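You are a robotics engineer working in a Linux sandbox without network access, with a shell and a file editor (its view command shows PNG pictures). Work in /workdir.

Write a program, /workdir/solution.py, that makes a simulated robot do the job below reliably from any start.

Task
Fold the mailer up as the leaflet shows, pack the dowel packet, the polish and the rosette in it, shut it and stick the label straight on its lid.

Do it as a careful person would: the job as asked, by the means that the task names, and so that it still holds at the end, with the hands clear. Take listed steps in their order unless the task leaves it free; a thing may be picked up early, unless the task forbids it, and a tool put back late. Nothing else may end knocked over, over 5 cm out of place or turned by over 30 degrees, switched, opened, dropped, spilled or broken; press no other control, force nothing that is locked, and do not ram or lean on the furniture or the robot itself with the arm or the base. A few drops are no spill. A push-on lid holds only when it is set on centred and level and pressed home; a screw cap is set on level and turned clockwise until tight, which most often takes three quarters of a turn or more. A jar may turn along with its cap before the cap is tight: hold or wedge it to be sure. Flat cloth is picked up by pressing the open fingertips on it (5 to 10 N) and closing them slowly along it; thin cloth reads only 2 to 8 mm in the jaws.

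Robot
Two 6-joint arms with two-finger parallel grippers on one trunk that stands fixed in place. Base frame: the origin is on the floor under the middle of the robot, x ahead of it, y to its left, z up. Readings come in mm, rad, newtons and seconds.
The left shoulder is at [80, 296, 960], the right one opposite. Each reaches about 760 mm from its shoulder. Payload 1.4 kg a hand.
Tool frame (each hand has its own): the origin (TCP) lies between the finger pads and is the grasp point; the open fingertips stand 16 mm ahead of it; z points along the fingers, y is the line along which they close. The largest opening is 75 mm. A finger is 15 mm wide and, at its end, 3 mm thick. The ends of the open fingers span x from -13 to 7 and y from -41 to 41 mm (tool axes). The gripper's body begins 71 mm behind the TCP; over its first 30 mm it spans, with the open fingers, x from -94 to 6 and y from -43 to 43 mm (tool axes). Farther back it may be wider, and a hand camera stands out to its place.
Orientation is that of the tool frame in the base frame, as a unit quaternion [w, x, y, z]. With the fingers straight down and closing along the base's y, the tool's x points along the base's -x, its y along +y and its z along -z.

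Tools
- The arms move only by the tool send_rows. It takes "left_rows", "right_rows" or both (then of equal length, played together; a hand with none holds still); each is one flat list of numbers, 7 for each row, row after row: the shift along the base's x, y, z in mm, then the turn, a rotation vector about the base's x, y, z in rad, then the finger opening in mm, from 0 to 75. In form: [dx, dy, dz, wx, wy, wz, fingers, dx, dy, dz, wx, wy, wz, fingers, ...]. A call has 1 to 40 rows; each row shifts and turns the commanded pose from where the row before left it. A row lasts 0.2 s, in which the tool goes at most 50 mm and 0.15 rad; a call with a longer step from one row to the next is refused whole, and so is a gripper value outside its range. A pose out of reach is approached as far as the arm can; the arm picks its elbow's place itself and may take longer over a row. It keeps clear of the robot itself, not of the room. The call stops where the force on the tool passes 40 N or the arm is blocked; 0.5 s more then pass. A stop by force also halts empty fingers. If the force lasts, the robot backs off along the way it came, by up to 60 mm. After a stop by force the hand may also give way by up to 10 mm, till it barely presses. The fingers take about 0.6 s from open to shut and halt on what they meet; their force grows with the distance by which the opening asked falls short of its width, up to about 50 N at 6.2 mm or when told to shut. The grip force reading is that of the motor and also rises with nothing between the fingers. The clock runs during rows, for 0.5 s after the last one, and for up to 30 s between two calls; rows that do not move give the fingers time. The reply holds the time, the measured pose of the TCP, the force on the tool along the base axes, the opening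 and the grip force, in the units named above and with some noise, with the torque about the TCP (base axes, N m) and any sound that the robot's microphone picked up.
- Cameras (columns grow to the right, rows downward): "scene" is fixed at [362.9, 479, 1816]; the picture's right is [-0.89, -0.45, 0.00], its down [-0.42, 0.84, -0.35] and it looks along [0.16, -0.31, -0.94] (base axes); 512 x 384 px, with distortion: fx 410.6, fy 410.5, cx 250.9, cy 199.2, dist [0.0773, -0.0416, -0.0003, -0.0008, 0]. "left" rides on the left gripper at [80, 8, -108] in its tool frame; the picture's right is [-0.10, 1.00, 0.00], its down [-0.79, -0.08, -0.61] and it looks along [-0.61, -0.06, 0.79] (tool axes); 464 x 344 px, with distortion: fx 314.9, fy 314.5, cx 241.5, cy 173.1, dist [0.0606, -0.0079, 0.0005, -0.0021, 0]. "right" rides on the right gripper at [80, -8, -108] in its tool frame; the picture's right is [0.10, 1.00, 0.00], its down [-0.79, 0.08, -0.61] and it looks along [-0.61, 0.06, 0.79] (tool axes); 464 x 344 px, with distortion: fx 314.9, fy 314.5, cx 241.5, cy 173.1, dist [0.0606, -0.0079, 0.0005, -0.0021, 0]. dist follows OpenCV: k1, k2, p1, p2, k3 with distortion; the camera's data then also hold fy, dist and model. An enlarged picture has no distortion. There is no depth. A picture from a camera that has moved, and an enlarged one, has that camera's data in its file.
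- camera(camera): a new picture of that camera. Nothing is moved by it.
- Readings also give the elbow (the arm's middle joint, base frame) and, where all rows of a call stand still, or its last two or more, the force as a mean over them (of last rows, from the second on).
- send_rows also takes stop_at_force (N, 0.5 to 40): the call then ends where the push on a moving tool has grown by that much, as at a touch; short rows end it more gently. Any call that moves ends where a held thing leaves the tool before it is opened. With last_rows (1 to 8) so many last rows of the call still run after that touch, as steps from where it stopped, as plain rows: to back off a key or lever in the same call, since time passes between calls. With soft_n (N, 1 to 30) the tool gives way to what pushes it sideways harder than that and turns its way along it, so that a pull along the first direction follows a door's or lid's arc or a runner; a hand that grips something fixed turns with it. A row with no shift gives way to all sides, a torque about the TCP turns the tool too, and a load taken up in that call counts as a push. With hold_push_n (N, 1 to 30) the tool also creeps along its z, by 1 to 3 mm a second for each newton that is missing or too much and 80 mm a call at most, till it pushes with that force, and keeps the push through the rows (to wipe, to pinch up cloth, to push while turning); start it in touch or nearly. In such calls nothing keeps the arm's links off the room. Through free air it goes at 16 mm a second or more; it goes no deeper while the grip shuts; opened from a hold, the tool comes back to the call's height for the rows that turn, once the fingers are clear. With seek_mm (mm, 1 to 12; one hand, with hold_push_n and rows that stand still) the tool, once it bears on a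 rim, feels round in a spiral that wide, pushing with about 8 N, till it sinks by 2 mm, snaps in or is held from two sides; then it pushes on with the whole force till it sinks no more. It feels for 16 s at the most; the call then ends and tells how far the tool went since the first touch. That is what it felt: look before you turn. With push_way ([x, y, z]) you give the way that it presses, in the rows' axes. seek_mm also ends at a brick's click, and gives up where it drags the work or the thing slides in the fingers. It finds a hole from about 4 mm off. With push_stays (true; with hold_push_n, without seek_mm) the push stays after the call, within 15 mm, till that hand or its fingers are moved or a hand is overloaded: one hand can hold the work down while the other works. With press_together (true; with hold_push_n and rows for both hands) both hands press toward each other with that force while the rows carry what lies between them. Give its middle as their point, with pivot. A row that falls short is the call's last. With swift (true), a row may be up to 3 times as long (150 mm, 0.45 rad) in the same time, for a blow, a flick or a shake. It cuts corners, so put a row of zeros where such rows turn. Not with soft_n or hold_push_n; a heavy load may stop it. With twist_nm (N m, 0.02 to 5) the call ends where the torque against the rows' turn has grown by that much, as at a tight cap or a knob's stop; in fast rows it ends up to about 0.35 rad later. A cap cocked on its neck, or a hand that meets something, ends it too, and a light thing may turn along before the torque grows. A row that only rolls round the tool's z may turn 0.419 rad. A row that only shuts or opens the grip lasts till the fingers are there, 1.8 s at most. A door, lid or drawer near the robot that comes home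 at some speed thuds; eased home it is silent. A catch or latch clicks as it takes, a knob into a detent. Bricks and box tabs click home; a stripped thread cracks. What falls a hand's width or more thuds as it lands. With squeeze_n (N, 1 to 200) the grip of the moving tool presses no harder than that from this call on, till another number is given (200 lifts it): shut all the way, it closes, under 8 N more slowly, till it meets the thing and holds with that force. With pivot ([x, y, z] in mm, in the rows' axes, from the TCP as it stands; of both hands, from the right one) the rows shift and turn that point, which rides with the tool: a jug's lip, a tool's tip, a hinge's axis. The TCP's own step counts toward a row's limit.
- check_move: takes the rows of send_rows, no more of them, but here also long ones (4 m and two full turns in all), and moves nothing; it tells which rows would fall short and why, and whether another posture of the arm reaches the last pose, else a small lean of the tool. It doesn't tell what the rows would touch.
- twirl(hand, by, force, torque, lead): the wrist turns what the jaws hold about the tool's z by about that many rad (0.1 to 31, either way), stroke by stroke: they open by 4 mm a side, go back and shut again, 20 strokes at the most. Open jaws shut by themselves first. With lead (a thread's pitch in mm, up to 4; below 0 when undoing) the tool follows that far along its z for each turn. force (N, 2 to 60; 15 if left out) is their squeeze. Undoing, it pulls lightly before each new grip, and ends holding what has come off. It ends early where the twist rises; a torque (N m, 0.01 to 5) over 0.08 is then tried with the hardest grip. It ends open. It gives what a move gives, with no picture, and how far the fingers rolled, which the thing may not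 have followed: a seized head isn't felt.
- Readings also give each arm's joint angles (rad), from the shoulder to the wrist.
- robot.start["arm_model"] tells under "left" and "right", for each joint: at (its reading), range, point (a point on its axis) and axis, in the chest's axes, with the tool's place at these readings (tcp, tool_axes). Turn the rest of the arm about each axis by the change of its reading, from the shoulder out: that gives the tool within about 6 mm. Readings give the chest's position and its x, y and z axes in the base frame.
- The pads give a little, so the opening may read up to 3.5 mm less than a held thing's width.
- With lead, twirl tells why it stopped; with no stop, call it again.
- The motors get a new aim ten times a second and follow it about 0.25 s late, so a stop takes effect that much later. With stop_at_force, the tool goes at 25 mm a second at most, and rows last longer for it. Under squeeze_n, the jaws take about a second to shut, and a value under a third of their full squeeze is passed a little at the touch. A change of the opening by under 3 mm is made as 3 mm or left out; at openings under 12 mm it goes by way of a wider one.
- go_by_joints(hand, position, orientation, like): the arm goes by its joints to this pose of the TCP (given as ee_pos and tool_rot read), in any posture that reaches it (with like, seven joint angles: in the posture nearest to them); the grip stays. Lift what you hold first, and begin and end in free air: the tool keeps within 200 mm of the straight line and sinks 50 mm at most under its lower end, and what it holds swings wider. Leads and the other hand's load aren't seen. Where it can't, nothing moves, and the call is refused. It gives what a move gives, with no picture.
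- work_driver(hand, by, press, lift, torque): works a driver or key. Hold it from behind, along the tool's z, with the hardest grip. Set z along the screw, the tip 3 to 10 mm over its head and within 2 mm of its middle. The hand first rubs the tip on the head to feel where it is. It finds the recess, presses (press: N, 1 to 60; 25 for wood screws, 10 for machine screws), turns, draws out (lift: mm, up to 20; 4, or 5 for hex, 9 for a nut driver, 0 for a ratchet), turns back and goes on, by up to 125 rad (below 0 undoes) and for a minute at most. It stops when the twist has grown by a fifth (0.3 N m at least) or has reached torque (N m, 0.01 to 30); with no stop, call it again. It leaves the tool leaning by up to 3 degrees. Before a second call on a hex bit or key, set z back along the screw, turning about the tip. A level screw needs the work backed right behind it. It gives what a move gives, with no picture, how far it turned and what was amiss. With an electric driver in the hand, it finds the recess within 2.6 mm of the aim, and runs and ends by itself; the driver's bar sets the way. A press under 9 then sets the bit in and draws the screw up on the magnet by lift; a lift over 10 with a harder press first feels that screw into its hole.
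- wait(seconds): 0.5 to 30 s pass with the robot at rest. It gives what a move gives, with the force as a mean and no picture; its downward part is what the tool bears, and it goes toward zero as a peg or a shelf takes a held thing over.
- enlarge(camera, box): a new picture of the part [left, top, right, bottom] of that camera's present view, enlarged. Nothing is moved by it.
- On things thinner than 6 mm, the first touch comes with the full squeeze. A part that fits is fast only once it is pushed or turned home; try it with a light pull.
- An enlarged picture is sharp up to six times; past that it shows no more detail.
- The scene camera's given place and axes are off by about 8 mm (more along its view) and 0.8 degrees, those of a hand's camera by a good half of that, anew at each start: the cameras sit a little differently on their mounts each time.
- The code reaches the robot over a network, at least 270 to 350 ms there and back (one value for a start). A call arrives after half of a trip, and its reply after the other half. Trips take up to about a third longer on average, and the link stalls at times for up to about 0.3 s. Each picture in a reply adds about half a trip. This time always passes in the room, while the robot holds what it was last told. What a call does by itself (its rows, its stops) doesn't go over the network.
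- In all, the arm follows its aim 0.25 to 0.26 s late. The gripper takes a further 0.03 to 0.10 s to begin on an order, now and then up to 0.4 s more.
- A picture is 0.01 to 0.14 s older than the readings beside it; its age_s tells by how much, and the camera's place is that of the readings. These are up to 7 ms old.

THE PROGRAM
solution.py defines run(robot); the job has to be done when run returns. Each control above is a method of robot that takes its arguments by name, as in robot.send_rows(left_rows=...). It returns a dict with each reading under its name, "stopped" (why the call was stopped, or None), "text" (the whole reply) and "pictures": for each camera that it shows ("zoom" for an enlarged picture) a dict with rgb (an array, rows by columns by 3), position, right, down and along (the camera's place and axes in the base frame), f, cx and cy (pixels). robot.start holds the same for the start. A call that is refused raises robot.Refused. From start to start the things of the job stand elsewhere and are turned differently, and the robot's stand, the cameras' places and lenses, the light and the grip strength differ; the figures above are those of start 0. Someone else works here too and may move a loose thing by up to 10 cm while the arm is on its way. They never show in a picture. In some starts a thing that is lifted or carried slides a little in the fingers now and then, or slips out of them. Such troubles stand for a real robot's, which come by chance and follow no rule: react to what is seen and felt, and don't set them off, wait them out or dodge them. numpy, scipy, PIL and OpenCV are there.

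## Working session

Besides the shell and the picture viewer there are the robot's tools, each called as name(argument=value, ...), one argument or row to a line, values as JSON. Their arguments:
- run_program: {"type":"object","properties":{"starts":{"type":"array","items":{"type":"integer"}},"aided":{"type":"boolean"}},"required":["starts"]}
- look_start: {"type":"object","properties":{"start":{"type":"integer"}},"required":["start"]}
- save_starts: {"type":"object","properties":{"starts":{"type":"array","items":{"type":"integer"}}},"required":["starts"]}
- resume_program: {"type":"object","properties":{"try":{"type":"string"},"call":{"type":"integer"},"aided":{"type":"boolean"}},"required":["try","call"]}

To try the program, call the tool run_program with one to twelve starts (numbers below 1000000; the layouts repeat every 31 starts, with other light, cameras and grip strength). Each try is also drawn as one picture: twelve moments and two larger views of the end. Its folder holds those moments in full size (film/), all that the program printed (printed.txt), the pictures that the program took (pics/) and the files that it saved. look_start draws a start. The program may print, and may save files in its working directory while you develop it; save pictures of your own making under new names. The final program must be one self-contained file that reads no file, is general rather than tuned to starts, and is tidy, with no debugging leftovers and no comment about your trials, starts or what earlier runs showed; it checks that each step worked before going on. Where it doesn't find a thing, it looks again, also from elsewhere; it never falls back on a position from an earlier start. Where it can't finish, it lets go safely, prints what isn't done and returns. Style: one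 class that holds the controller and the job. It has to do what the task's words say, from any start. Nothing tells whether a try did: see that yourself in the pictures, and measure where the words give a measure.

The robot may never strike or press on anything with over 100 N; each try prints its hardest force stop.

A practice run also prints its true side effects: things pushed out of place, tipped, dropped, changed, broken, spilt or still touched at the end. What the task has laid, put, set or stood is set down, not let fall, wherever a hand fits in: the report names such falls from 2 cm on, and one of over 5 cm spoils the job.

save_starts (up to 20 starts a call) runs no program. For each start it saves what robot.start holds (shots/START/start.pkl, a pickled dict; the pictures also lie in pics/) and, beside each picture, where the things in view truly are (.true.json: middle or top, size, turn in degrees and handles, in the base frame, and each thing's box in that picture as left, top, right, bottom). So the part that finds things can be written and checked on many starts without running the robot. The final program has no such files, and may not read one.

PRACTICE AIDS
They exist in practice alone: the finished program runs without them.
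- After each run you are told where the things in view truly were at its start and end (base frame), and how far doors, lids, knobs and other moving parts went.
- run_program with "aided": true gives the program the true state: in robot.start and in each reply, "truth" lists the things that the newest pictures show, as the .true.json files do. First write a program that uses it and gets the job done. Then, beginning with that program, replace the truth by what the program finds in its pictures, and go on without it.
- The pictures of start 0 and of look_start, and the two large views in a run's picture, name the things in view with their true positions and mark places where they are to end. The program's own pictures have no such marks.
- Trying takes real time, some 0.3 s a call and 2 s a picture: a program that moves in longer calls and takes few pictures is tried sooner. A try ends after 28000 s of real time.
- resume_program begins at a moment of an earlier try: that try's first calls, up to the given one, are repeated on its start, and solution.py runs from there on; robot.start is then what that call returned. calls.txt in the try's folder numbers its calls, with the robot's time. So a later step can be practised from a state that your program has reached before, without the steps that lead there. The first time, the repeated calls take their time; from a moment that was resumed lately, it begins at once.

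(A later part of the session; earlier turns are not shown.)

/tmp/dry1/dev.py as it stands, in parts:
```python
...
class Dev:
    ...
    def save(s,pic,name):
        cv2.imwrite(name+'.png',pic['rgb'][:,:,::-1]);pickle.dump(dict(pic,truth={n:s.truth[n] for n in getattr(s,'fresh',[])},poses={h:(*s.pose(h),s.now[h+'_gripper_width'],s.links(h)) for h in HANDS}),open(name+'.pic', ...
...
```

```bash
cd /workdir/dev/planar; cat > pw.py <<'E'
"""planar model of the tuck-in op; vectors are y+iz"""
import numpy as np,time
R=np.radians;D=np.degrees;f4=np.float32;c8=np.complex64
L,T=99.4,47.7;H0=51.6+54.5j
def E(a): return np.exp(1j*R(a))
def scen(n,seed,err=1.,l0=(5,28),t0=(50,70),W=(.9,2.)):
    g=np.random.default_rng(seed);s={}
    s['l']=g.uniform(*l0,n);s['t']=g.uniform(*t0,n);s['lb']=s['l']+g.normal(0,2.5*err,n);s['tb']=s['t']+g.normal(0,4*err,n)
    s['Pl']=g.uniform(125,205,n);s['Pt']=s['Pl']*.95*g.uniform(.9,1.1,n);s['Cy']=g.uniform(2,6,n);s['Cz']=g.uniform(2,5,n)
    s['cal']=err*(g.normal(0,2.5,n)+1j*g.normal(0,3.2,n));s['rerr']=g.normal(0,1.5*err,n);s['mu']=g.uniform(.5,.8,n);s['mut']=g.uniform(.35,.65,n)
    s['W']=g.uniform(*W,n);s['dF']=.6*(g.normal(0,1,(30,n))+1j*g.normal(0,1,(30,n)));s['dw']=g.normal(0,1,n)
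    return s
def tile(s,k): return {a:np.tile(v,k) for a,v in s.items()}
def mom(a,mx,r0,P):
    rest=np.maximum(f4(.655)*(mx-f4(R(15.3))),r0);span=rest*f4(.527)+f4(R(15.3))
    return P*np.clip((a-rest)/span,-1,1)
def simulate(way,s,gain=.7,held=False,show=None,M=170):
    """way: list of dict(tip complex, op, tilt, F complex) of arrays"""
    n=len(s['l']);F_=lambda v:np.asarray(v,f4)+np.zeros(n,f4);C_=lambda v:np.asarray(v,c8)+np.zeros(n,c8)
    lr,tr=F_(R(s['l'])),F_(R(s['t']));lm,tm=lr.copy(),tr.copy()
    Pl,Pt,Cy,Cz,mu,mut,W=(F_(s[k]) for k in('Pl','Pt','Cy','Cz','mu','mut','W'));cal=C_(s['cal'])
    # q: hinge y,z, box angle, lid angle, tuck direction, hand y,z
    p=C_(way[0]['tip']+cal);q=np.array([F_(51.6),F_(54.5),F_(0),lr,lr+tr,p.real,p.imag]);v=np.zeros_like(q)
    k=f4(4);mob=np.array([.02,.02,.03/65**2,.03/85**2,.04/40**2,.04,.04],f4)[:,None]
    cmd=p.copy();tilt=F_(R(way[0]['tilt']));op=F_(way[0]['op']+s['dw']);extra=np.zeros(n,c8);sl=np.zeros((4,n),f4);last=None
    margin=np.full(n,np.nan,f4);tip=np.zeros(n,f4);rerr=F_(R(s['rerr']));ex=lambda a:np.cos(a)+1j*np.sin(a);r1e=np.zeros(n,f4)
    cr=lambda a,b:a.real*b.imag-a.imag*b.real
    for j,w in enumerate(way[1:]):
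        F=w['F']+extra+s['dF'][j];new=C_(w['tip']+cal+Cy*F.real+1j*Cz*F.imag)
        c0,ti0,op0,ti1,op1=cmd,tilt,op,F_(R(w['tilt'])),F_(w['op']+s['dw'])
        for i in range(M):
            if i<=.6*M+1:
                u=f4(min(1,i/(.6*M)));cmd=c0+(new-c0)*u;tilt=ti0+(ti1-ti0)*u;op=op0+(op1-op0)*u;cl=ex(tilt+rerr)
            H=q[0]+1j*q[1];eb,nl,nt=ex(q[2]),ex(q[3]),ex(q[4]);A=H+f4(L)*1j*nl;p=q[5]+1j*q[6];h=op/2*cl
            a=(p-h-A)*nt.conj();b=(p+h-A)*nl.conj()
            n1=k*np.maximum(1.5-a.real,0)*((a.imag>0)&(a.imag<T)&(a.real>-3));n2=k*np.maximum(1.5-b.real,0)*((b.imag<0)&(b.real>-3))
            f0,f1=H+eb*c8(-104.7-54.5j),H+eb*c8(1.5-54.5j)
            m0,m1=k*np.maximum(-f0.imag,0),k*np.maximum(-f1.imag,0)
            cur=np.array([a.imag,b.imag,f0.real,f1.real])
            if last is not None:
                lim=np.array([mu*n1,mu*n2,mut*m0,mut*m1]);sl=np.clip(sl+k*(cur-last),-lim,lim)
            last=cur
            F1=nt*(-n1+1j*sl[0]);F2=nl*(-n2+1j*sl[1]);G0=-sl[2]+1j*m0;G1=-sl[3]+1j*m1
            c=(A-p)*cl.conj();n3=k*np.maximum(np.abs(c.real)-op/2+1.5,0)*((c.imag>0)&(np.abs(c.real)<op/2+3));F3=-np.sign(c.real)*n3*cl
            l,t=q[3]-q[2],q[4]-q[3];lm,tm=np.maximum(lm,l),np.maximum(tm,t);Ml,Mt=mom(l,lm,lr,Pl),mom(t,tm,tr,Pt)
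            Ft=F1+F2+F3;G=Ft+G0+G1-1j*W
            Q=np.array([G.real,G.imag,cr(f0-H,G0)+cr(f1-H,G1)+48*W+Ml,cr(A-H,F1+F3)+cr(p+h-H,F2)-Ml+Mt,cr(p-h-A,F1)-Mt,
                        (cmd.real-q[5])/Cy-Ft.real,(cmd.imag-q[6])/Cz-Ft.imag])
            if held: Q[:3]=0
            v=f4(.8)*v+mob*Q;q=q+v
            if j>=len(way)-5:
                e=(A+f4(T)*1j*nt-H)*eb.conj();hit=np.isnan(margin)&(e.imag<0);margin[hit]=(e.real+100.2)[hit]
        lag=w['tip']+cal-p;e=extra+gain*(lag.real/(Cy+.3)+1j*lag.imag/(Cz+.3));extra=e*np.minimum(1,3/np.abs(e))
        tip=np.maximum(tip,np.abs(D(q[2])))
        if show is not None:
            P=lambda x:'/'.join(f'{v:.0f}' for v in np.percentile(x,[5,50,95]));P1=lambda x:f'{np.median(x):.1f}'
            print(j+1,'op',P(op),'l',P(D(l)),'t',P(D(t)),'yb',P(q[0]-51.6),'tip',P(D(q[2])),'r1',P(a.imag),'r2',P(-b.imag),'n',P1(n1),P1(n2),'F',P1(Ft.real),P1(Ft.imag),'ff',P1(np.real(w['F'])),P1(np.imag(w['F'])),'lag',P(lag.real),P(lag.imag))
    return dict(margin=margin,tm=D(tm),yb=q[0]-51.6,tip=tip,l=D(l),r1=a.imag)
def summary(o):
    ok=(o['margin']>.5)&(o['l']>64)
    return f"in {ok.mean():.2f} never {np.isnan(o['margin']).mean():.2f} out {(o['margin']<=.5).mean():.2f} tmax {np.percentile(o['tm'],[5,50,90,97]).round()} >128 {(o['tm']>128).mean():.2f} tipped {(o['tip']>6).mean():.2f} yb {np.percentile(o['yb'],[5,95]).round()}"
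def mark(l,t,r,tilt,slack=0,F=0):
    A=H0+L*1j*E(l);pad=A+E(l+t)*(1.5+1j*r);cl=E(tilt)
    op=np.minimum((((A-pad)*E(-l)).real+1.5)/(cl*E(-l)).real+slack,73)
    return dict(tip=pad+op/2*cl,op=op,tilt=tilt,F=F)
if __name__=='__main__':
    s=scen(300,0);l0,t0=s['lb'],s['tb']
    m=[mark(l0,t0,24,-5,8),mark(l0+8,t0+4,26,-5,3,-1.5j),mark(36,82,32,0,0,-.5-2.3j),mark(43,100,34,5,0,-2.3j),mark(50,112,35,10,0,-2.3j),mark(57,115,35,15,0,-2.3j),mark(63,115,35,20,0,-2.3j),mark(70,113,33,25,0,-2.3j)]
    m.insert(0,{**m[0],'tip':m[0]['tip']+15j})
    t=time.time();o=simulate(m,s,show=1);print(summary(o),time.time()-t)
    o=simulate(m,s,M=500);print(summary(o))
    o=simulate(m,s,held=True);print('held',summary(o))
E
OMP_NUM_THREADS=1 python3 pw.py
```

```text
1 op 28/31/36 l 6/18/28 t 53/62/71 yb 0/0/0 tip -0/-0/-0 r1 15/24/33 r2 -12/-2/7 n 0.0 0.0 F 0.0 0.0 ff 0.0 0.0 lag -4/0/4 -4/-1/2
2 op 27/31/37 l 12/26/38 t 57/66/76 yb -0/0/0 tip -0/-0/0 r1 20/26/32 r2 -6/5/15 n 0.9 0.0 F -0.0 -1.0 ff 0.0 -1.5 lag -4/-0/4 -2/2/5
3 op 39/41/42 l 34/40/45 t 63/73/81 yb -1/-0/0 tip -0/0/0 r1 21/28/35 r2 11/17/22 n 1.6 0.0 F 0.1 -1.9 ff -0.5 -2.3 lag -2/2/6 -5/0/4
4 op 43/45/46 l 42/48/54 t 72/84/94 yb -0/0/3 tip -0/-0/-0 r1 21/28/35 r2 22/26/31 n 2.9 0.0 F 1.5 -2.6 ff 0.0 -2.3 lag 0/4/9 -6/-2/1
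5 op 43/45/47 l 49/56/63 t 75/90/101 yb 0/3/14 tip -1/-0/-0 r1 21/28/35 r2 26/31/36 n 3.4 0.0 F 2.4 -2.8 ff 0.0 -2.3 lag 0/5/10 -6/-2/3
6 op 44/46/47 l 56/64/73 t 70/87/103 yb 1/11/22 tip -1/-0/-0 r1 21/28/35 r2 27/33/38 n 3.0 0.0 F 2.3 -2.4 ff 0.0 -2.3 lag -3/2/7 -4/0/6
7 op 44/46/48 l 63/71/78 t 66/82/102 yb 3/16/25 tip -1/-0/0 r1 21/28/34 r2 26/32/39 n 2.5 0.0 F 1.9 -2.0 ff 0.0 -2.3 lag -5/-1/4 -2/1/6
8 op 44/46/48 l 69/76/81 t 63/77/101 yb 4/18/26 tip -0/-0/0 r1 21/28/34 r2 23/30/38 n 2.1 0.5 F 1.4 -1.8 ff 0.0 -2.3 lag -6/-2/1 -2/1/5
in 0.04 never 0.00 out 0.96 tmax [ 78.  92. 102. 106.] >128 0.00 tipped 0.00 yb [ 4. 26.] 0.25998997688293457
in 0.00 never 0.00 out 1.00 tmax [ 75.  89. 100. 104.] >128 0.00 tipped 0.00 yb [ 7. 26.]
held in 0.27 never 0.00 out 0.72 tmax [ 89. 102. 110. 113.] >128 0.00 tipped 0.00 yb [0. 0.]
```

```bash
cd /workdir/dev/planar; cat > opt.py <<'E'
from pw import *
import sys
def cma(f,x0,sig,gens,lam=40,seed=0,show=None):
    g=np.random.default_rng(seed);n=len(x0);mu=lam//2;w=np.log(mu+.5)-np.log(np.arange(1,mu+1));w/=w.sum();me=1/(w@w)
    cc=(4+me/n)/(n+4+2*me/n);cs=(me+2)/(n+me+5);c1=2/((n+1.3)**2+me);cm=min(1-c1,2*(me-2+1/me)/((n+2)**2+me));ds=1+cs
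    m=np.zeros(n);C=np.eye(n);pc=ps=np.zeros(n);st=1.;chi=np.sqrt(n)*(1-1/(4*n))
    for it in range(gens):
        ev,B=np.linalg.eigh(C);d=np.sqrt(ev);z=g.normal(size=(lam,n));y=(z*d)@B.T
        fit=f(x0+sig*(m+st*y),it);k=np.argsort(fit)[:mu];yw=w@y[k];m=m+st*yw
        ps=(1-cs)*ps+np.sqrt(cs*(2-cs)*me)*(B@(w@z[k]));pc=(1-cc)*pc+np.sqrt(cc*(2-cc)*me)*yw
        C=(1-c1-cm)*C+c1*np.outer(pc,pc)+cm*(y[k].T*w)@y[k];st*=np.exp(cs/ds*(np.linalg.norm(ps)/chi-1))
        if it%20==0: print(it,round(np.median(fit),3),round(st,2),flush=True)
    return x0+sig*m
def cost(o):
    mg=np.nan_to_num(o['margin'],nan=-12)
    return np.clip((3-mg)/5,0,1)+np.clip((3-mg)/60,0,1)+1.5*np.clip((o['tm']-122)/12,0,2)+np.clip((o['tip']-3)/10,0,1)+np.abs(o['yb'])/150+np.clip((66-o['l'])/6,0,1)+np.clip((o['l']-78)/15,0,1)
# l,t,r,tilt,slack,Fy,Fz
X0=np.array([(0,0,28,-5,4,0,0),(8,4,30,-5,0,0,-1.5),(38,82,34,0,-3,0,-2.3),(45,100,36,5,-6,0,-2.5),(51,112,36,10,-8,0,-2.5),(57,115,36,15,-8,0,-2.5),(63,115,36,20,-8,0,-2.5),(70,113,34,25,-8,0,-2.5)],float)
def way(x,s,lim):
    x=x.reshape(8,7,-1);m=[]
    for i,(l,t,r,tilt,slack,Fy,Fz) in enumerate(x):
        if i<2: l,t=l+s['lb'],t+s['tb']
        m.append(mark(l,t,r,np.clip(tilt,*lim),slack,(Fy+1j*Fz)*(i>0)))
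    return [{**m[0],'tip':m[0]['tip']+18j}]+m
if __name__=='__main__':
    lim=eval(sys.argv[1]);held=int(sys.argv[2]);n=80
    sig=np.tile([2.5,4,3,5,3,.4,.4],8)
    def f(X,it):
        s=tile(scen(n,it),len(X));o=simulate(way(np.repeat(X,n,0).T,s,lim),s,held=held);x=X.reshape(-1,8,7)
        reg=(((np.diff(x[:,2:],2,axis=1)/sig[:7])**2).mean((1,2))*.01+(((X-X0.ravel())/sig)**2).mean(1)*.004+(np.maximum(x[:,:,2]-40,0)**2).sum(1)*.01)
        return cost(o).reshape(len(X),n).mean(1)+reg
    x=cma(f,X0.ravel(),sig,int(sys.argv[3]))
    np.set_printoptions(suppress=True,linewidth=150);print(x.reshape(8,7).round(1));np.save(f'x_{sys.argv[4]}.npy',x)
    s=scen(600,999);o=simulate(way(x[:,None],s,lim),s,held=held,show=1);print(summary(o))
    print('slow',summary(simulate(way(x[:,None],s,lim),s,held=held,M=500)))
E
pkill -f dry.py; export OMP_NUM_THREADS=1; (python3 opt.py "(-10,30)" 0 120 a > a.txt &) ; time python3 opt.py "(-10,30)" 1 120 h > h.txt; sleep 10; cat a.txt h.txt
```

```text
0 1.504 0.94
20 0.961 0.79
40 0.573 0.63
60 0.353 0.47
80 0.227 0.37
100 0.148 0.32
[[ -0.6  -7.6  30.8   8.8  12.6  -0.7   0.1]
 [  6.9  16.2  37.2  -7.7   6.   -0.6  -1. ]
 [ 40.5  75.8  36.8  -0.1  -7.3  -0.4  -2.5]
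 [ 39.5  95.3  34.9 -11.1  -4.7   0.4  -2.6]
 [ 43.3 114.   32.6  -0.2  -3.5   0.6  -2.4]
 [ 53.4 122.5  34.5  14.7  -6.4   0.3  -1.8]
 [ 63.  121.1  35.3  25.1  -8.4  -0.1  -2. ]
 [ 63.5 110.8  38.   30.1 -11.3  -0.2  -2. ]]
1 op 33/38/42 l 6/16/27 t 51/60/70 yb 0/0/0 tip -0/-0/-0 r1 21/30/38 r2 -27/-16/-4 n 0.0 0.0 F 0.0 0.0 ff 0.0 0.0 lag -4/0/4 -3/-0/3
2 op 44/49/57 l 14/26/38 t 58/70/82 yb -0/-0/0 tip -0/0/0 r1 27/35/43 r2 0/14/29 n 0.9 0.0 F -0.1 -0.9 ff -0.6 -1.0 lag -1/2/6 -4/-0/3
3 op 40/41/43 l 38/43/48 t 60/70/81 yb -1/-0/0 tip -0/0/0 r1 28/32/35 r2 10/16/23 n 1.1 2.0 F -0.1 -2.5 ff -0.4 -2.5 lag -6/-1/3 -5/-0/5
4 op 50/51/53 l 38/43/48 t 70/81/93 yb -0/1/2 tip -1/-0/-0 r1 27/31/34 r2 30/35/41 n 2.3 1.8 F 1.4 -3.5 ff 0.4 -2.6 lag -1/3/8 -6/-3/1
5 op 39/40/42 l 38/43/49 t 92/103/111 yb -0/1/5 tip -1/-0/-0 r1 26/30/33 r2 29/34/39 n 4.5 4.5 F 1.8 -4.1 ff 0.6 -2.4 lag -2/1/5 -7/-4/-1
6 op 32/34/35 l 48/54/60 t 105/115/122 yb -0/1/5 tip -1/-0/-0 r1 26/29/33 r2 28/33/38 n 5.1 7.1 F 1.4 -4.2 ff 0.3 -1.8 lag -2/1/4 -8/-4/-1
7 op 31/33/34 l 61/67/72 t 103/115/123 yb -0/1/6 tip -1/-0/0 r1 24/28/31 r2 28/33/37 n 5.4 8.4 F 1.5 -4.1 ff -0.1 -2.0 lag -1/2/5 -5/-1/3
8 op 32/34/35 l 67/72/77 t 97/112/120 yb -1/0/6 tip -0/-0/0 r1 23/27/31 r2 26/33/37 n 5.0 7.1 F 0.5 -2.9 ff -0.2 -2.0 lag -5/-2/1 1/3/7
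in 0.96 never 0.00 out 0.03 tmax [107. 117. 122. 124.] >128 0.00 tipped 0.00 yb [-1.  6.]
slow in 0.95 never 0.00 out 0.04 tmax [106. 117. 123. 125.] >128 0.00 tipped 0.00 yb [-2.  9.]
0 1.268 0.94
20 0.695 0.78
40 0.567 0.86
60 0.477 0.78
80 0.21 0.53
100 0.169 0.45
[[ -2.9  -1.4  36.1 -10.6   0.9   0.1   0.5]
 [  9.2  -2.9  29.3 -14.8  14.7  -1.   -2.1]
 [ 42.4  91.2  35.4  -1.2  -4.7  -0.2  -1.9]
 [ 44.1 101.3  38.    2.5   0.4   0.2  -2.7]
 [ 45.4 108.3  36.5   4.6  -0.3   0.8  -2.7]
 [ 51.2 114.7  36.6  12.2  -4.6   0.8  -2.5]
 [ 62.9 121.3  38.   25.7  -5.1  -0.3  -2.3]
 [ 67.3 120.6  38.2  33.7  -3.2  -2.1  -2.4]]
1 op 30/35/41 l 6/16/27 t 51/60/70 yb 0/0/0 tip 0/0/0 r1 23/32/40 r2 -18/-6/7 n 0.0 0.0 F 0.0 0.0 ff 0.0 0.0 lag -4/-0/4 -3/-0/3
2 op 40/46/53 l 12/23/36 t 58/68/79 yb 0/0/0 tip 0/0/0 r1 29/36/42 r2 -1/11/25 n 0.8 0.0 F -0.0 -0.8 ff -1.0 -2.1 lag 0/4/8 1/4/8
3 op 45/46/48 l 36/41/47 t 69/80/90 yb 0/0/0 tip 0/0/0 r1 29/34/37 r2 18/24/31 n 2.0 2.2 F 0.9 -3.3 ff -0.2 -1.9 lag -4/1/5 -14/-8/-3
4 op 51/53/54 l 43/48/54 t 82/93/102 yb 0/0/0 tip 0/0/0 r1 29/34/38 r2 34/39/45 n 3.1 0.0 F 2.1 -2.8 ff 0.2 -2.7 lag 0/4/9 -2/2/5
5 op 46/48/50 l 42/47/53 t 92/102/112 yb 0/0/0 tip 0/0/0 r1 29/34/38 r2 33/39/45 n 3.9 0.0 F 2.8 -3.1 ff 0.8 -2.7 lag -2/2/7 -4/-1/3
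6 op 40/41/43 l 45/51/57 t 102/112/119 yb 0/0/0 tip 0/0/0 r1 29/34/37 r2 32/38/43 n 4.4 3.8 F 2.5 -3.9 ff 0.8 -2.5 lag -4/-1/5 -7/-3/-0
7 op 37/39/40 l 59/65/71 t 104/114/122 yb 0/0/0 tip 0/0/0 r1 28/33/37 r2 32/37/42 n 4.5 6.6 F 2.3 -4.0 ff -0.3 -2.3 lag -0/3/10 -5/-2/1
8 op 39/41/43 l 66/72/78 t 97/108/117 yb 0/0/0 tip 0/0/0 r1 28/32/36 r2 31/37/42 n 4.1 6.0 F 1.7 -3.3 ff -2.1 -2.4 lag 3/7/12 -2/1/5
in 0.95 never 0.01 out 0.03 tmax [107. 115. 121. 124.] >128 0.00 tipped 0.00 yb [0. 0.]
slow in 0.95 never 0.01 out 0.04 tmax [106. 115. 120. 123.] >128 0.00 tipped 0.00 yb [0. 0.]
real	0m59.342s
user	0m58.976s
sys	0m0.051s
```

```bash
cd /workdir/dev/planar; cat > opt2.py <<'E'
from opt import *
# l (offset from its base), t, r, tilt, slack, Fy, Fz
X0=np.array([(0,0,32,-10,12,0,0),(0,12,34,-10,5,-.4,-1.2),(0,12,35,-10,-2,-.3,-2.3),(0,92,35,-10,-5,.3,-2.6),(2,110,33,0,-4,.5,-2.5),(0,120,34,12,-6,.3,-2),(63,121,35,22,-8,0,-2),(68,115,35,30,-9,0,-2)],float)
LIMS=np.array([(-10,30),(0,25),(0,30),(-10,15),(8,30)],float)
def way(x,s,lims=LIMS,more=0):
    x=x.reshape(8,7,-1);m=[];lim=lims[np.arange(len(s['l']))%len(lims)].T
    seat=np.maximum(42,s['lb']+10)
    for i,(l,t,r,tilt,slack,Fy,Fz) in enumerate(x):
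        if i<3: l,t=l*(i>0)+s['lb']+(seat-s['lb'])*(0,.4,.85)[i],t*(i>0)+s['tb']
        elif i<5: l=l+seat
        elif i<6: l=l+(seat+63)/2
        m.append(mark(l,t+more*(i>3),r,np.clip(tilt,*lim),slack,(Fy+1j*Fz)*(i>0)))
    return [{**m[0],'tip':m[0]['tip']+18j}]+m
def sc(n,seed,**k): return scen(n,seed,**{'l0':(4,44),'t0':(48,72),**k})
if __name__=='__main__':
    n=100;sig=np.tile([2.5,4,2.5,4,2.5,.35,.35],8)
    def f(X,it):
        s=tile(sc(n,it),len(X));o=simulate(way(np.repeat(X,n,0).T,s),s);x=X.reshape(-1,8,7)
        reg=(((np.diff(x[:,:,2:],2,axis=1)/sig[2:7])**2).mean((1,2))*.02+(((X-X0.ravel())/sig)**2).mean(1)*.008+(np.maximum(x[:,:,2]-38,0)**2).sum(1)*.01)
        return cost(o).reshape(len(X),n).mean(1)+reg
    x=cma(f,X0.ravel(),sig*.7,200,seed=int(sys.argv[1]))
    np.set_printoptions(suppress=True,linewidth=150);print(x.reshape(8,7).round(1));np.save(f'x2_{sys.argv[1]}.npy',x)
    s=sc(600,999);o=simulate(way(x[:,None],s),s,show=1);print(summary(o))
    for lim in LIMS: print(lim,summary(simulate(way(x[:,None],s,lim[None]),s,M=300)))
    for k in (dict(l0=(4,15)),dict(l0=(36,44)),dict(err=1.6),dict(W=(.7,.9)),dict(W=(2,3))):
        s=sc(600,5,**k);print(k,summary(simulate(way(x[:,None],s),s,M=300)))
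E
export OMP_NUM_THREADS=1; (python3 opt2.py 1 > a.txt &) ; time python3 opt2.py 2 > h.txt; sleep 8; tail -n 29 a.txt; tail -n 29 h.txt
```

```text
160 0.4 0.23
180 0.415 0.21
[[  2.3   5.   35.8  -8.9  10.4   0.1  -0.1]
 [  0.2  11.9  36.6 -10.2   7.1  -0.1  -1.3]
 [ -3.1  13.4  36.2  -6.9   1.7  -0.3  -2. ]
 [ -5.2  84.6  35.5  -2.9  -4.1  -0.2  -2.2]
 [  6.3 109.9  38.2  -1.7  -0.9   0.2  -2.2]
 [ -3.4 123.4  37.7   4.6  -3.7   0.2  -2.2]
 [ 63.2 119.9  35.2  19.7  -6.2   0.1  -2. ]
 [ 70.7 116.   34.2  28.4  -6.   -0.3  -1.8]]
1 op 39/46/59 l 6/23/42 t 50/61/74 yb 0/0/0 tip -0/-0/-0 r1 28/36/44 r2 -20/-0/24 n 0.0 0.0 F 0.0 0.0 ff 0.0 0.0 lag -3/0/4 -4/-1/3
2 op 42/50/66 l 18/31/49 t 57/71/85 yb -0/0/0 tip -0/-0/0 r1 30/37/44 r2 -4/15/40 n 1.0 0.0 F 0.2 -1.0 ff -0.1 -1.3 lag -3/1/5 -2/1/5
3 op 40/47/59 l 29/37/51 t 58/72/87 yb -0/0/1 tip -0/-0/0 r1 31/37/41 r2 1/18/37 n 1.1 0.3 F 0.2 -1.3 ff -0.3 -2.0 lag -3/1/5 -3/1/6
4 op 37/43/51 l 33/40/52 t 63/75/89 yb -0/0/3 tip -0/-0/0 r1 29/32/36 r2 8/19/31 n 1.6 1.1 F 0.7 -1.8 ff -0.2 -2.2 lag -3/2/7 -5/-1/4
5 op 48/57/72 l 45/53/63 t 75/91/102 yb 0/2/11 tip -1/-0/-0 r1 29/33/38 r2 33/46/61 n 3.1 0.9 F 2.1 -2.8 ff 0.2 -2.2 lag 0/5/10 -8/-3/1
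6 op 41/44/49 l 44/51/60 t 86/112/121 yb 0/4/16 tip -1/-0/-0 r1 27/32/37 r2 33/44/53 n 4.4 4.1 F 1.9 -3.5 ff 0.2 -2.2 lag -4/0/6 -7/-3/0
7 op 38/39/44 l 57/63/71 t 79/115/124 yb 0/3/16 tip -1/-0/0 r1 25/31/36 r2 29/41/48 n 4.5 6.7 F 1.1 -3.8 ff 0.1 -2.0 lag -8/-2/3 -7/-3/1
8 op 37/39/53 l 66/72/80 t 65/110/122 yb -1/3/16 tip -1/-0/0 r1 23/30/35 r2 25/41/49 n 4.1 6.7 F 0.6 -3.5 ff -0.3 -1.8 lag -7/-1/8 -6/-1/3
in 0.81 never 0.03 out 0.15 tmax [ 89. 116. 123. 125.] >128 0.01 tipped 0.00 yb [-1. 16.]
[-10.  30.] in 0.90 never 0.01 out 0.08 tmax [100. 119. 125. 128.] >128 0.03 tipped 0.00 yb [-4. 15.]
[ 0. 25.] in 0.87 never 0.02 out 0.10 tmax [ 91. 118. 125. 127.] >128 0.02 tipped 0.00 yb [-1. 17.]
[ 0. 30.] in 0.88 never 0.02 out 0.10 tmax [ 91. 118. 125. 127.] >128 0.02 tipped 0.00 yb [-3. 17.]
[-10.  15.] in 0.77 never 0.02 out 0.21 tmax [ 97. 115. 121. 124.] >128 0.00 tipped 0.00 yb [ 0. 17.]
[ 8. 30.] in 0.54 never 0.03 out 0.42 tmax [ 77. 107. 116. 120.] >128 0.00 tipped 0.00 yb [ 0. 25.]
{'l0': (4, 15)} in 0.87 never 0.03 out 0.10 tmax [ 89. 119. 125. 128.] >128 0.03 tipped 0.00 yb [-2. 14.]
{'l0': (36, 44)} in 0.60 never 0.00 out 0.40 tmax [ 74. 115. 122. 125.] >128 0.01 tipped 0.00 yb [-2. 28.]
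{'err': 1.6} in 0.65 never 0.07 out 0.26 tmax [ 68. 115. 123. 129.] >128 0.04 tipped 0.01 yb [-4. 25.]
{'W': (0.7, 0.9)} in 0.75 never 0.01 out 0.24 tmax [ 78. 115. 124. 127.] >128 0.02 tipped 0.01 yb [-3. 24.]
{'W': (2, 3)} in 0.83 never 0.01 out 0.15 tmax [ 97. 118. 124. 128.] >128 0.03 tipped 0.00 yb [-1. 15.]
160 0.387 0.21
180 0.394 0.18
[[  2.3   9.6  35.3 -16.8  10.9  -0.8  -0.4]
 [  2.2  18.7  35.4 -10.8   6.   -0.5  -1. ]
 [ -0.4  10.9  34.4  -4.4   0.7  -0.1  -1.7]
 [ -2.8  83.6  34.1   0.4  -4.    0.2  -2.2]
 [  5.6 110.6  38.   -2.3  -1.    0.7  -2.1]
 [ -3.6 127.4  36.9   3.6  -1.9   0.5  -2.2]
 [ 62.9 123.9  35.8  21.1  -5.2  -0.1  -2.4]
 [ 67.8 106.9  33.6  36.4  -5.7  -0.6  -2.4]]
1 op 39/46/59 l 6/23/42 t 50/61/74 yb 0/0/0 tip -0/-0/-0 r1 27/35/44 r2 -20/0/25 n 0.0 0.0 F 0.0 0.0 ff 0.0 0.0 lag -3/0/4 -4/-1/3
2 op 43/50/67 l 20/34/51 t 59/73/88 yb -0/0/0 tip -0/-0/0 r1 30/37/43 r2 1/19/44 n 1.2 0.0 F 0.3 -1.2 ff -0.5 -1.0 lag -2/3/7 -5/-1/3
3 op 37/44/56 l 31/39/53 t 58/72/88 yb -1/0/1 tip -0/0/0 r1 30/35/38 r2 2/18/36 n 1.2 0.8 F 0.2 -1.4 ff -0.1 -1.7 lag -5/-1/2 -3/1/6
4 op 37/41/50 l 36/42/54 t 64/75/91 yb -0/0/4 tip -0/-0/0 r1 28/31/35 r2 9/19/31 n 1.7 1.4 F 0.9 -2.1 ff 0.2 -2.2 lag -4/1/6 -5/-0/4
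5 op 48/56/71 l 46/53/63 t 77/91/103 yb 0/3/12 tip -1/-0/-0 r1 28/32/36 r2 32/45/61 n 3.2 0.5 F 2.2 -2.8 ff 0.7 -2.1 lag -0/5/10 -8/-3/2
6 op 40/43/48 l 45/52/60 t 90/112/121 yb 0/5/17 tip -1/-0/-0 r1 26/31/35 r2 32/43/52 n 4.6 4.1 F 2.1 -3.6 ff 0.5 -2.2 lag -3/2/7 -7/-3/1
7 op 36/38/43 l 59/65/73 t 84/115/124 yb 0/5/17 tip -1/-0/0 r1 24/30/35 r2 28/40/48 n 4.7 6.9 F 1.3 -3.8 ff -0.1 -2.4 lag -6/-1/4 -5/-1/3
8 op 36/38/51 l 66/72/80 t 65/107/121 yb -4/4/17 tip -0/0/0 r1 23/30/34 r2 17/37/47 n 3.8 5.9 F -0.3 -2.6 ff -0.6 -2.4 lag -10/-4/3 -2/3/8
in 0.82 never 0.02 out 0.15 tmax [ 94. 116. 123. 127.] >128 0.02 tipped 0.00 yb [-4. 17.]
[-10.  30.] in 0.90 never 0.01 out 0.08 tmax [103. 120. 126. 129.] >128 0.05 tipped 0.00 yb [-9. 15.]
[ 0. 25.] in 0.86 never 0.02 out 0.11 tmax [ 96. 118. 125. 128.] >128 0.03 tipped 0.00 yb [-5. 19.]
[ 0. 30.] in 0.87 never 0.02 out 0.11 tmax [ 96. 118. 125. 128.] >128 0.03 tipped 0.00 yb [-7. 19.]
[-10.  15.] in 0.82 never 0.02 out 0.16 tmax [ 99. 115. 121. 125.] >128 0.01 tipped 0.00 yb [ 0. 17.]
[ 8. 30.] in 0.57 never 0.03 out 0.41 tmax [ 79. 107. 116. 119.] >128 0.00 tipped 0.00 yb [-0. 25.]
{'l0': (4, 15)} in 0.88 never 0.02 out 0.10 tmax [ 94. 119. 125. 128.] >128 0.03 tipped 0.00 yb [-6. 14.]
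{'l0': (36, 44)} in 0.59 never 0.01 out 0.40 tmax [ 73. 114. 122. 125.] >128 0.01 tipped 0.00 yb [-5. 28.]
{'err': 1.6} in 0.65 never 0.07 out 0.27 tmax [ 70. 115. 124. 128.] >128 0.04 tipped 0.01 yb [-9. 25.]
{'W': (0.7, 0.9)} in 0.76 never 0.01 out 0.23 tmax [ 78. 115. 124. 127.] >128 0.02 tipped 0.00 yb [-7. 25.]
{'W': (2, 3)} in 0.83 never 0.01 out 0.15 tmax [ 95. 118. 125. 129.] >128 0.03 tipped 0.00 yb [-3. 16.]
real	1m55.167s
user	1m54.013s
sys	0m0.152s
```

```bash
cd /workdir/dev/planar; cat > opt3.py <<'E'
from opt import *
# l (offset from its base), t, r, tilt, slack, Fy, Fz
X0=np.array([(0,5,34,-10,11,0,0),(0,14,36,-10,6,-.3,-1.2),(0,12,36,-10,0,-.3,-2.3),(0,92,36,-10,-5,.3,-2.6),(1,110,35,-3,-4,.5,-2.5),(-2,122,35,8,-5,.3,-2),(63,121,35,22,-7,0,-2),(69,115,35,30,-8,0,-2)],float)
def way(x,s,lims,more=0):
    x=x.reshape(8,7,-1);m=[];lim=lims[np.arange(len(s['l']))%len(lims)].T
    seat=np.maximum(40,s['lb']+10)
    for i,(l,t,r,tilt,slack,Fy,Fz) in enumerate(x):
        if i<3: l,t=l*(i>0)+s['lb']+(seat-s['lb'])*(0,.4,.85)[i],t*(i>0)+s['tb']
        elif i<5: l=l+seat
        elif i<6: l=l+(seat+63)/2
        m.append(mark(l,t+more*(i>3),r,np.clip(tilt,*lim),slack,(Fy+1j*Fz)*(i>0)))
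    return [{**m[0],'tip':m[0]['tip']+18j}]+m
def sc(n,seed,**k): return scen(n,seed,**{'l0':L0,'t0':(58,72),**k})
if __name__=='__main__':
    L0=eval(sys.argv[2]);LIMS=np.array(eval(sys.argv[3]),float)
    n=80;sig=np.tile([2.5,4,2.5,4,2.5,.35,.35],8)
    def f(X,it):
        s=tile(sc(n,it),len(X));o=simulate(way(np.repeat(X,n,0).T,s,LIMS),s);x=X.reshape(-1,8,7)
        reg=(((np.diff(x[:,:,2:],2,axis=1)/sig[2:7])**2).mean((1,2))*.008+(((X-X0.ravel())/sig)**2).mean(1)*.003+(np.maximum(x[:,:,2]-39,0)**2).sum(1)*.01)
        return cost(o).reshape(len(X),n).mean(1)+reg
    x=cma(f,X0.ravel(),sig*.8,260,seed=1)
    np.set_printoptions(suppress=True,linewidth=150);print(x.reshape(8,7).round(1));np.save(f'x3_{sys.argv[1]}.npy',x)
    s=sc(600,999);o=simulate(way(x[:,None],s,LIMS),s,show=1);print(summary(o))
    for lim in np.array([(-20,35),(-10,30),(0,25),(-10,15)]): print(lim,summary(simulate(way(x[:,None],s,lim[None]),s,M=300)))
    for k in (dict(l0=(4,25)),dict(l0=(34,44)),dict(err=1.6),dict(W=(.7,.9)),dict(t0=(48,58))):
        s=sc(600,5,**k);print(k,summary(simulate(way(x[:,None],s,LIMS),s,M=300)))
E
export OMP_NUM_THREADS=1; (python3 opt3.py r "(34,44)" "[(-10,30)]" > a.txt &) ; time python3 opt3.py b "(4,44)" "[(-10,30),(-3,30)]" > h.txt; sleep 8; tail -n 27 a.txt; tail -n 27 h.txt
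```

```text
240 0.107 0.32
[[  3.7  16.   36.5 -17.6   8.2  -0.6  -0.5]
 [  1.2 -11.6  35.1 -11.2   3.6  -0.7  -1.1]
 [ -1.8  -8.8  35.   -7.5  -0.3  -0.8  -1.8]
 [ -1.5 102.5  36.8  -6.8  -0.3   0.1  -2.7]
 [ -0.8 120.8  38.1   2.2  -3.8   0.3  -3. ]
 [  3.5 117.4  37.8  15.3  -7.5   0.4  -2.7]
 [ 68.7 109.6  38.2  29.6  -8.7   0.4  -2.4]
 [ 68.9  94.3  37.6  47.6  -3.5   0.2  -1.7]]
1 op 53/60/69 l 35/39/44 t 59/66/74 yb 0/0/0 tip -0/-0/-0 r1 28/36/43 r2 15/28/42 n 0.0 0.0 F 0.0 -0.0 ff 0.0 0.0 lag -3/0/4 -4/-0/3
2 op 44/53/64 l 38/44/51 t 58/64/71 yb -3/-0/0 tip -0/0/0 r1 31/35/39 r2 9/23/39 n 0.0 0.4 F -0.4 -0.1 ff -0.7 -1.1 lag -3/0/4 -0/3/7
3 op 41/49/60 l 40/47/54 t 58/65/71 yb -5/-0/0 tip -0/0/0 r1 28/33/37 r2 7/21/37 n 0.0 0.5 F -0.4 -0.2 ff -0.8 -1.8 lag -3/0/5 -0/3/7
4 op 56/64/73 l 43/51/59 t 76/87/96 yb -2/1/5 tip -1/-0/-0 r1 29/34/38 r2 41/52/62 n 2.0 1.4 F 1.7 -2.2 ff 0.1 -2.7 lag 1/6/11 -6/-2/1
5 op 42/46/53 l 44/51/60 t 106/115/121 yb -1/2/8 tip -1/-0/-0 r1 29/33/37 r2 38/48/58 n 4.4 4.0 F 1.5 -2.5 ff 0.3 -3.0 lag -3/0/5 -4/-1/2
6 op 40/42/46 l 55/61/68 t 106/116/122 yb -2/2/9 tip -1/-0/0 r1 28/33/37 r2 36/44/51 n 4.5 5.6 F 0.9 -2.8 ff 0.4 -2.7 lag -6/-3/1 -6/-2/1
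7 op 39/40/42 l 66/71/78 t 97/113/120 yb -2/1/8 tip -0/0/0 r1 28/32/36 r2 30/39/44 n 4.1 5.9 F 0.1 -2.6 ff 0.4 -2.4 lag -8/-5/-0 -4/-1/2
8 op 45/47/48 l 67/72/78 t 74/85/98 yb -3/2/9 tip -0/0/0 r1 29/33/37 r2 21/28/36 n 1.5 0.5 F 0.4 -1.4 ff 0.2 -1.7 lag -4/1/5 -3/1/5
in 0.95 never 0.00 out 0.04 tmax [108. 117. 122. 124.] >128 0.00 tipped 0.00 yb [-3.  9.]
[-20  35] in 0.95 never 0.00 out 0.05 tmax [107. 117. 122. 125.] >128 0.00 tipped 0.01 yb [-4. 10.]
[-10  30] in 0.95 never 0.00 out 0.05 tmax [107. 117. 122. 125.] >128 0.00 tipped 0.01 yb [-3. 10.]
[ 0 25] in 0.58 never 0.01 out 0.41 tmax [ 90. 108. 117. 120.] >128 0.00 tipped 0.07 yb [-0. 17.]
[-10  15] in 0.72 never 0.00 out 0.28 tmax [106. 117. 122. 124.] >128 0.00 tipped 0.01 yb [-0. 13.]
{'l0': (4, 25)} in 0.72 never 0.24 out 0.03 tmax [ 65. 115. 121. 123.] >128 0.00 tipped 0.05 yb [-29.   7.]
{'l0': (34, 44)} in 0.95 never 0.00 out 0.05 tmax [107. 117. 122. 124.] >128 0.00 tipped 0.01 yb [-3. 11.]
{'err': 1.6} in 0.81 never 0.01 out 0.16 tmax [ 96. 116. 122. 124.] >128 0.00 tipped 0.01 yb [-4. 14.]
{'W': (0.7, 0.9)} in 0.92 never 0.00 out 0.08 tmax [105. 117. 122. 124.] >128 0.00 tipped 0.02 yb [-5. 12.]
{'t0': (48, 58)} in 0.65 never 0.01 out 0.35 tmax [ 72. 112. 120. 123.] >128 0.00 tipped 0.02 yb [-1. 27.]
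240 0.098 0.28
[[  1.1   4.2  34.6 -12.1   8.1   1.   -0.7]
 [ -5.7  12.5  38.2 -13.9   5.1   0.2  -1.4]
 [  2.1  -5.3  37.2  -8.8   1.4  -0.5  -1.8]
 [ -3.7  85.9  36.1  -5.   -1.4  -0.4  -2. ]
 [  2.8 103.8  37.2  -3.3   0.7  -0.2  -2.1]
 [ -2.  123.   36.    7.3  -1.2  -0.   -2.3]
 [ 67.1 116.4  33.8  22.7  -4.7   0.   -2.2]
 [ 70.4 105.2  36.8  44.2  -8.4   0.2  -1.9]]
1 op 39/45/58 l 6/23/42 t 59/66/75 yb 0/0/0 tip -0/-0/-0 r1 26/35/42 r2 -11/5/28 n 0.0 0.0 F 0.0 0.0 ff 0.0 0.0 lag -3/0/4 -4/-1/3
2 op 45/50/62 l 13/27/45 t 64/75/87 yb -0/0/1 tip -0/-0/0 r1 28/36/43 r2 3/17/37 n 0.9 0.0 F 0.3 -0.8 ff 0.2 -1.4 lag -4/1/4 -1/2/6
3 op 42/49/66 l 30/38/52 t 59/67/77 yb -5/-0/0 tip 0/0/1 r1 33/38/42 r2 6/18/40 n 0.1 1.2 F -0.8 -1.0 ff -0.5 -1.8 lag -6/-2/2 -3/1/5
4 op 46/48/61 l 32/39/52 t 68/77/86 yb -4/-0/1 tip -0/-0/0 r1 31/36/39 r2 18/24/40 n 1.1 1.3 F 0.5 -2.0 ff -0.4 -2.0 lag -0/4/8 -6/-2/2
5 op 54/56/72 l 39/45/58 t 79/92/102 yb -3/0/5 tip -0/-0/-0 r1 31/36/40 r2 37/43/60 n 2.3 0.6 F 1.5 -2.4 ff -0.2 -2.1 lag 1/5/10 -6/-2/1
6 op 41/43/48 l 41/48/57 t 103/113/120 yb -2/1/8 tip -1/-0/-0 r1 30/35/39 r2 35/42/51 n 4.0 4.4 F 1.7 -3.9 ff -0.0 -2.3 lag -2/2/6 -8/-4/0
7 op 39/41/42 l 59/65/70 t 103/114/121 yb -2/1/8 tip -1/-0/0 r1 29/34/38 r2 35/41/46 n 4.2 7.2 F 1.1 -4.2 ff 0.0 -2.2 lag -6/-2/3 -7/-3/0
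8 op 39/41/42 l 67/73/79 t 96/112/120 yb -4/0/7 tip -0/-0/0 r1 27/32/37 r2 32/39/45 n 4.1 7.0 F -0.2 -3.3 ff 0.2 -1.9 lag -10/-6/-1 -3/0/4
in 0.95 never 0.01 out 0.03 tmax [106. 116. 121. 123.] >128 0.00 tipped 0.00 yb [-4.  7.]
[-20  35] in 0.95 never 0.01 out 0.04 tmax [108. 119. 125. 126.] >128 0.01 tipped 0.00 yb [-8.  8.]
[-10  30] in 0.95 never 0.01 out 0.04 tmax [107. 116. 121. 124.] >128 0.00 tipped 0.00 yb [-5.  8.]
[ 0 25] in 0.86 never 0.03 out 0.10 tmax [ 98. 113. 119. 123.] >128 0.00 tipped 0.00 yb [-1. 12.]
[-10  15] in 0.45 never 0.01 out 0.54 tmax [105. 114. 119. 122.] >128 0.00 tipped 0.00 yb [ 1. 17.]
{'l0': (4, 25)} in 0.95 never 0.02 out 0.03 tmax [105. 116. 121. 124.] >128 0.00 tipped 0.00 yb [-4.  3.]
{'l0': (34, 44)} in 0.91 never 0.00 out 0.08 tmax [107. 118. 123. 125.] >128 0.00 tipped 0.00 yb [-7. 10.]
{'err': 1.6} in 0.84 never 0.05 out 0.10 tmax [ 87. 116. 122. 125.] >128 0.01 tipped 0.00 yb [-7. 10.]
{'W': (0.7, 0.9)} in 0.94 never 0.01 out 0.05 tmax [105. 117. 122. 124.] >128 0.01 tipped 0.00 yb [-7.  8.]
{'t0': (48, 58)} in 0.72 never 0.06 out 0.22 tmax [ 68. 111. 119. 122.] >128 0.00 tipped 0.01 yb [-4. 22.]
real	2m15.094s
user	2m12.471s
sys	0m0.192s
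```

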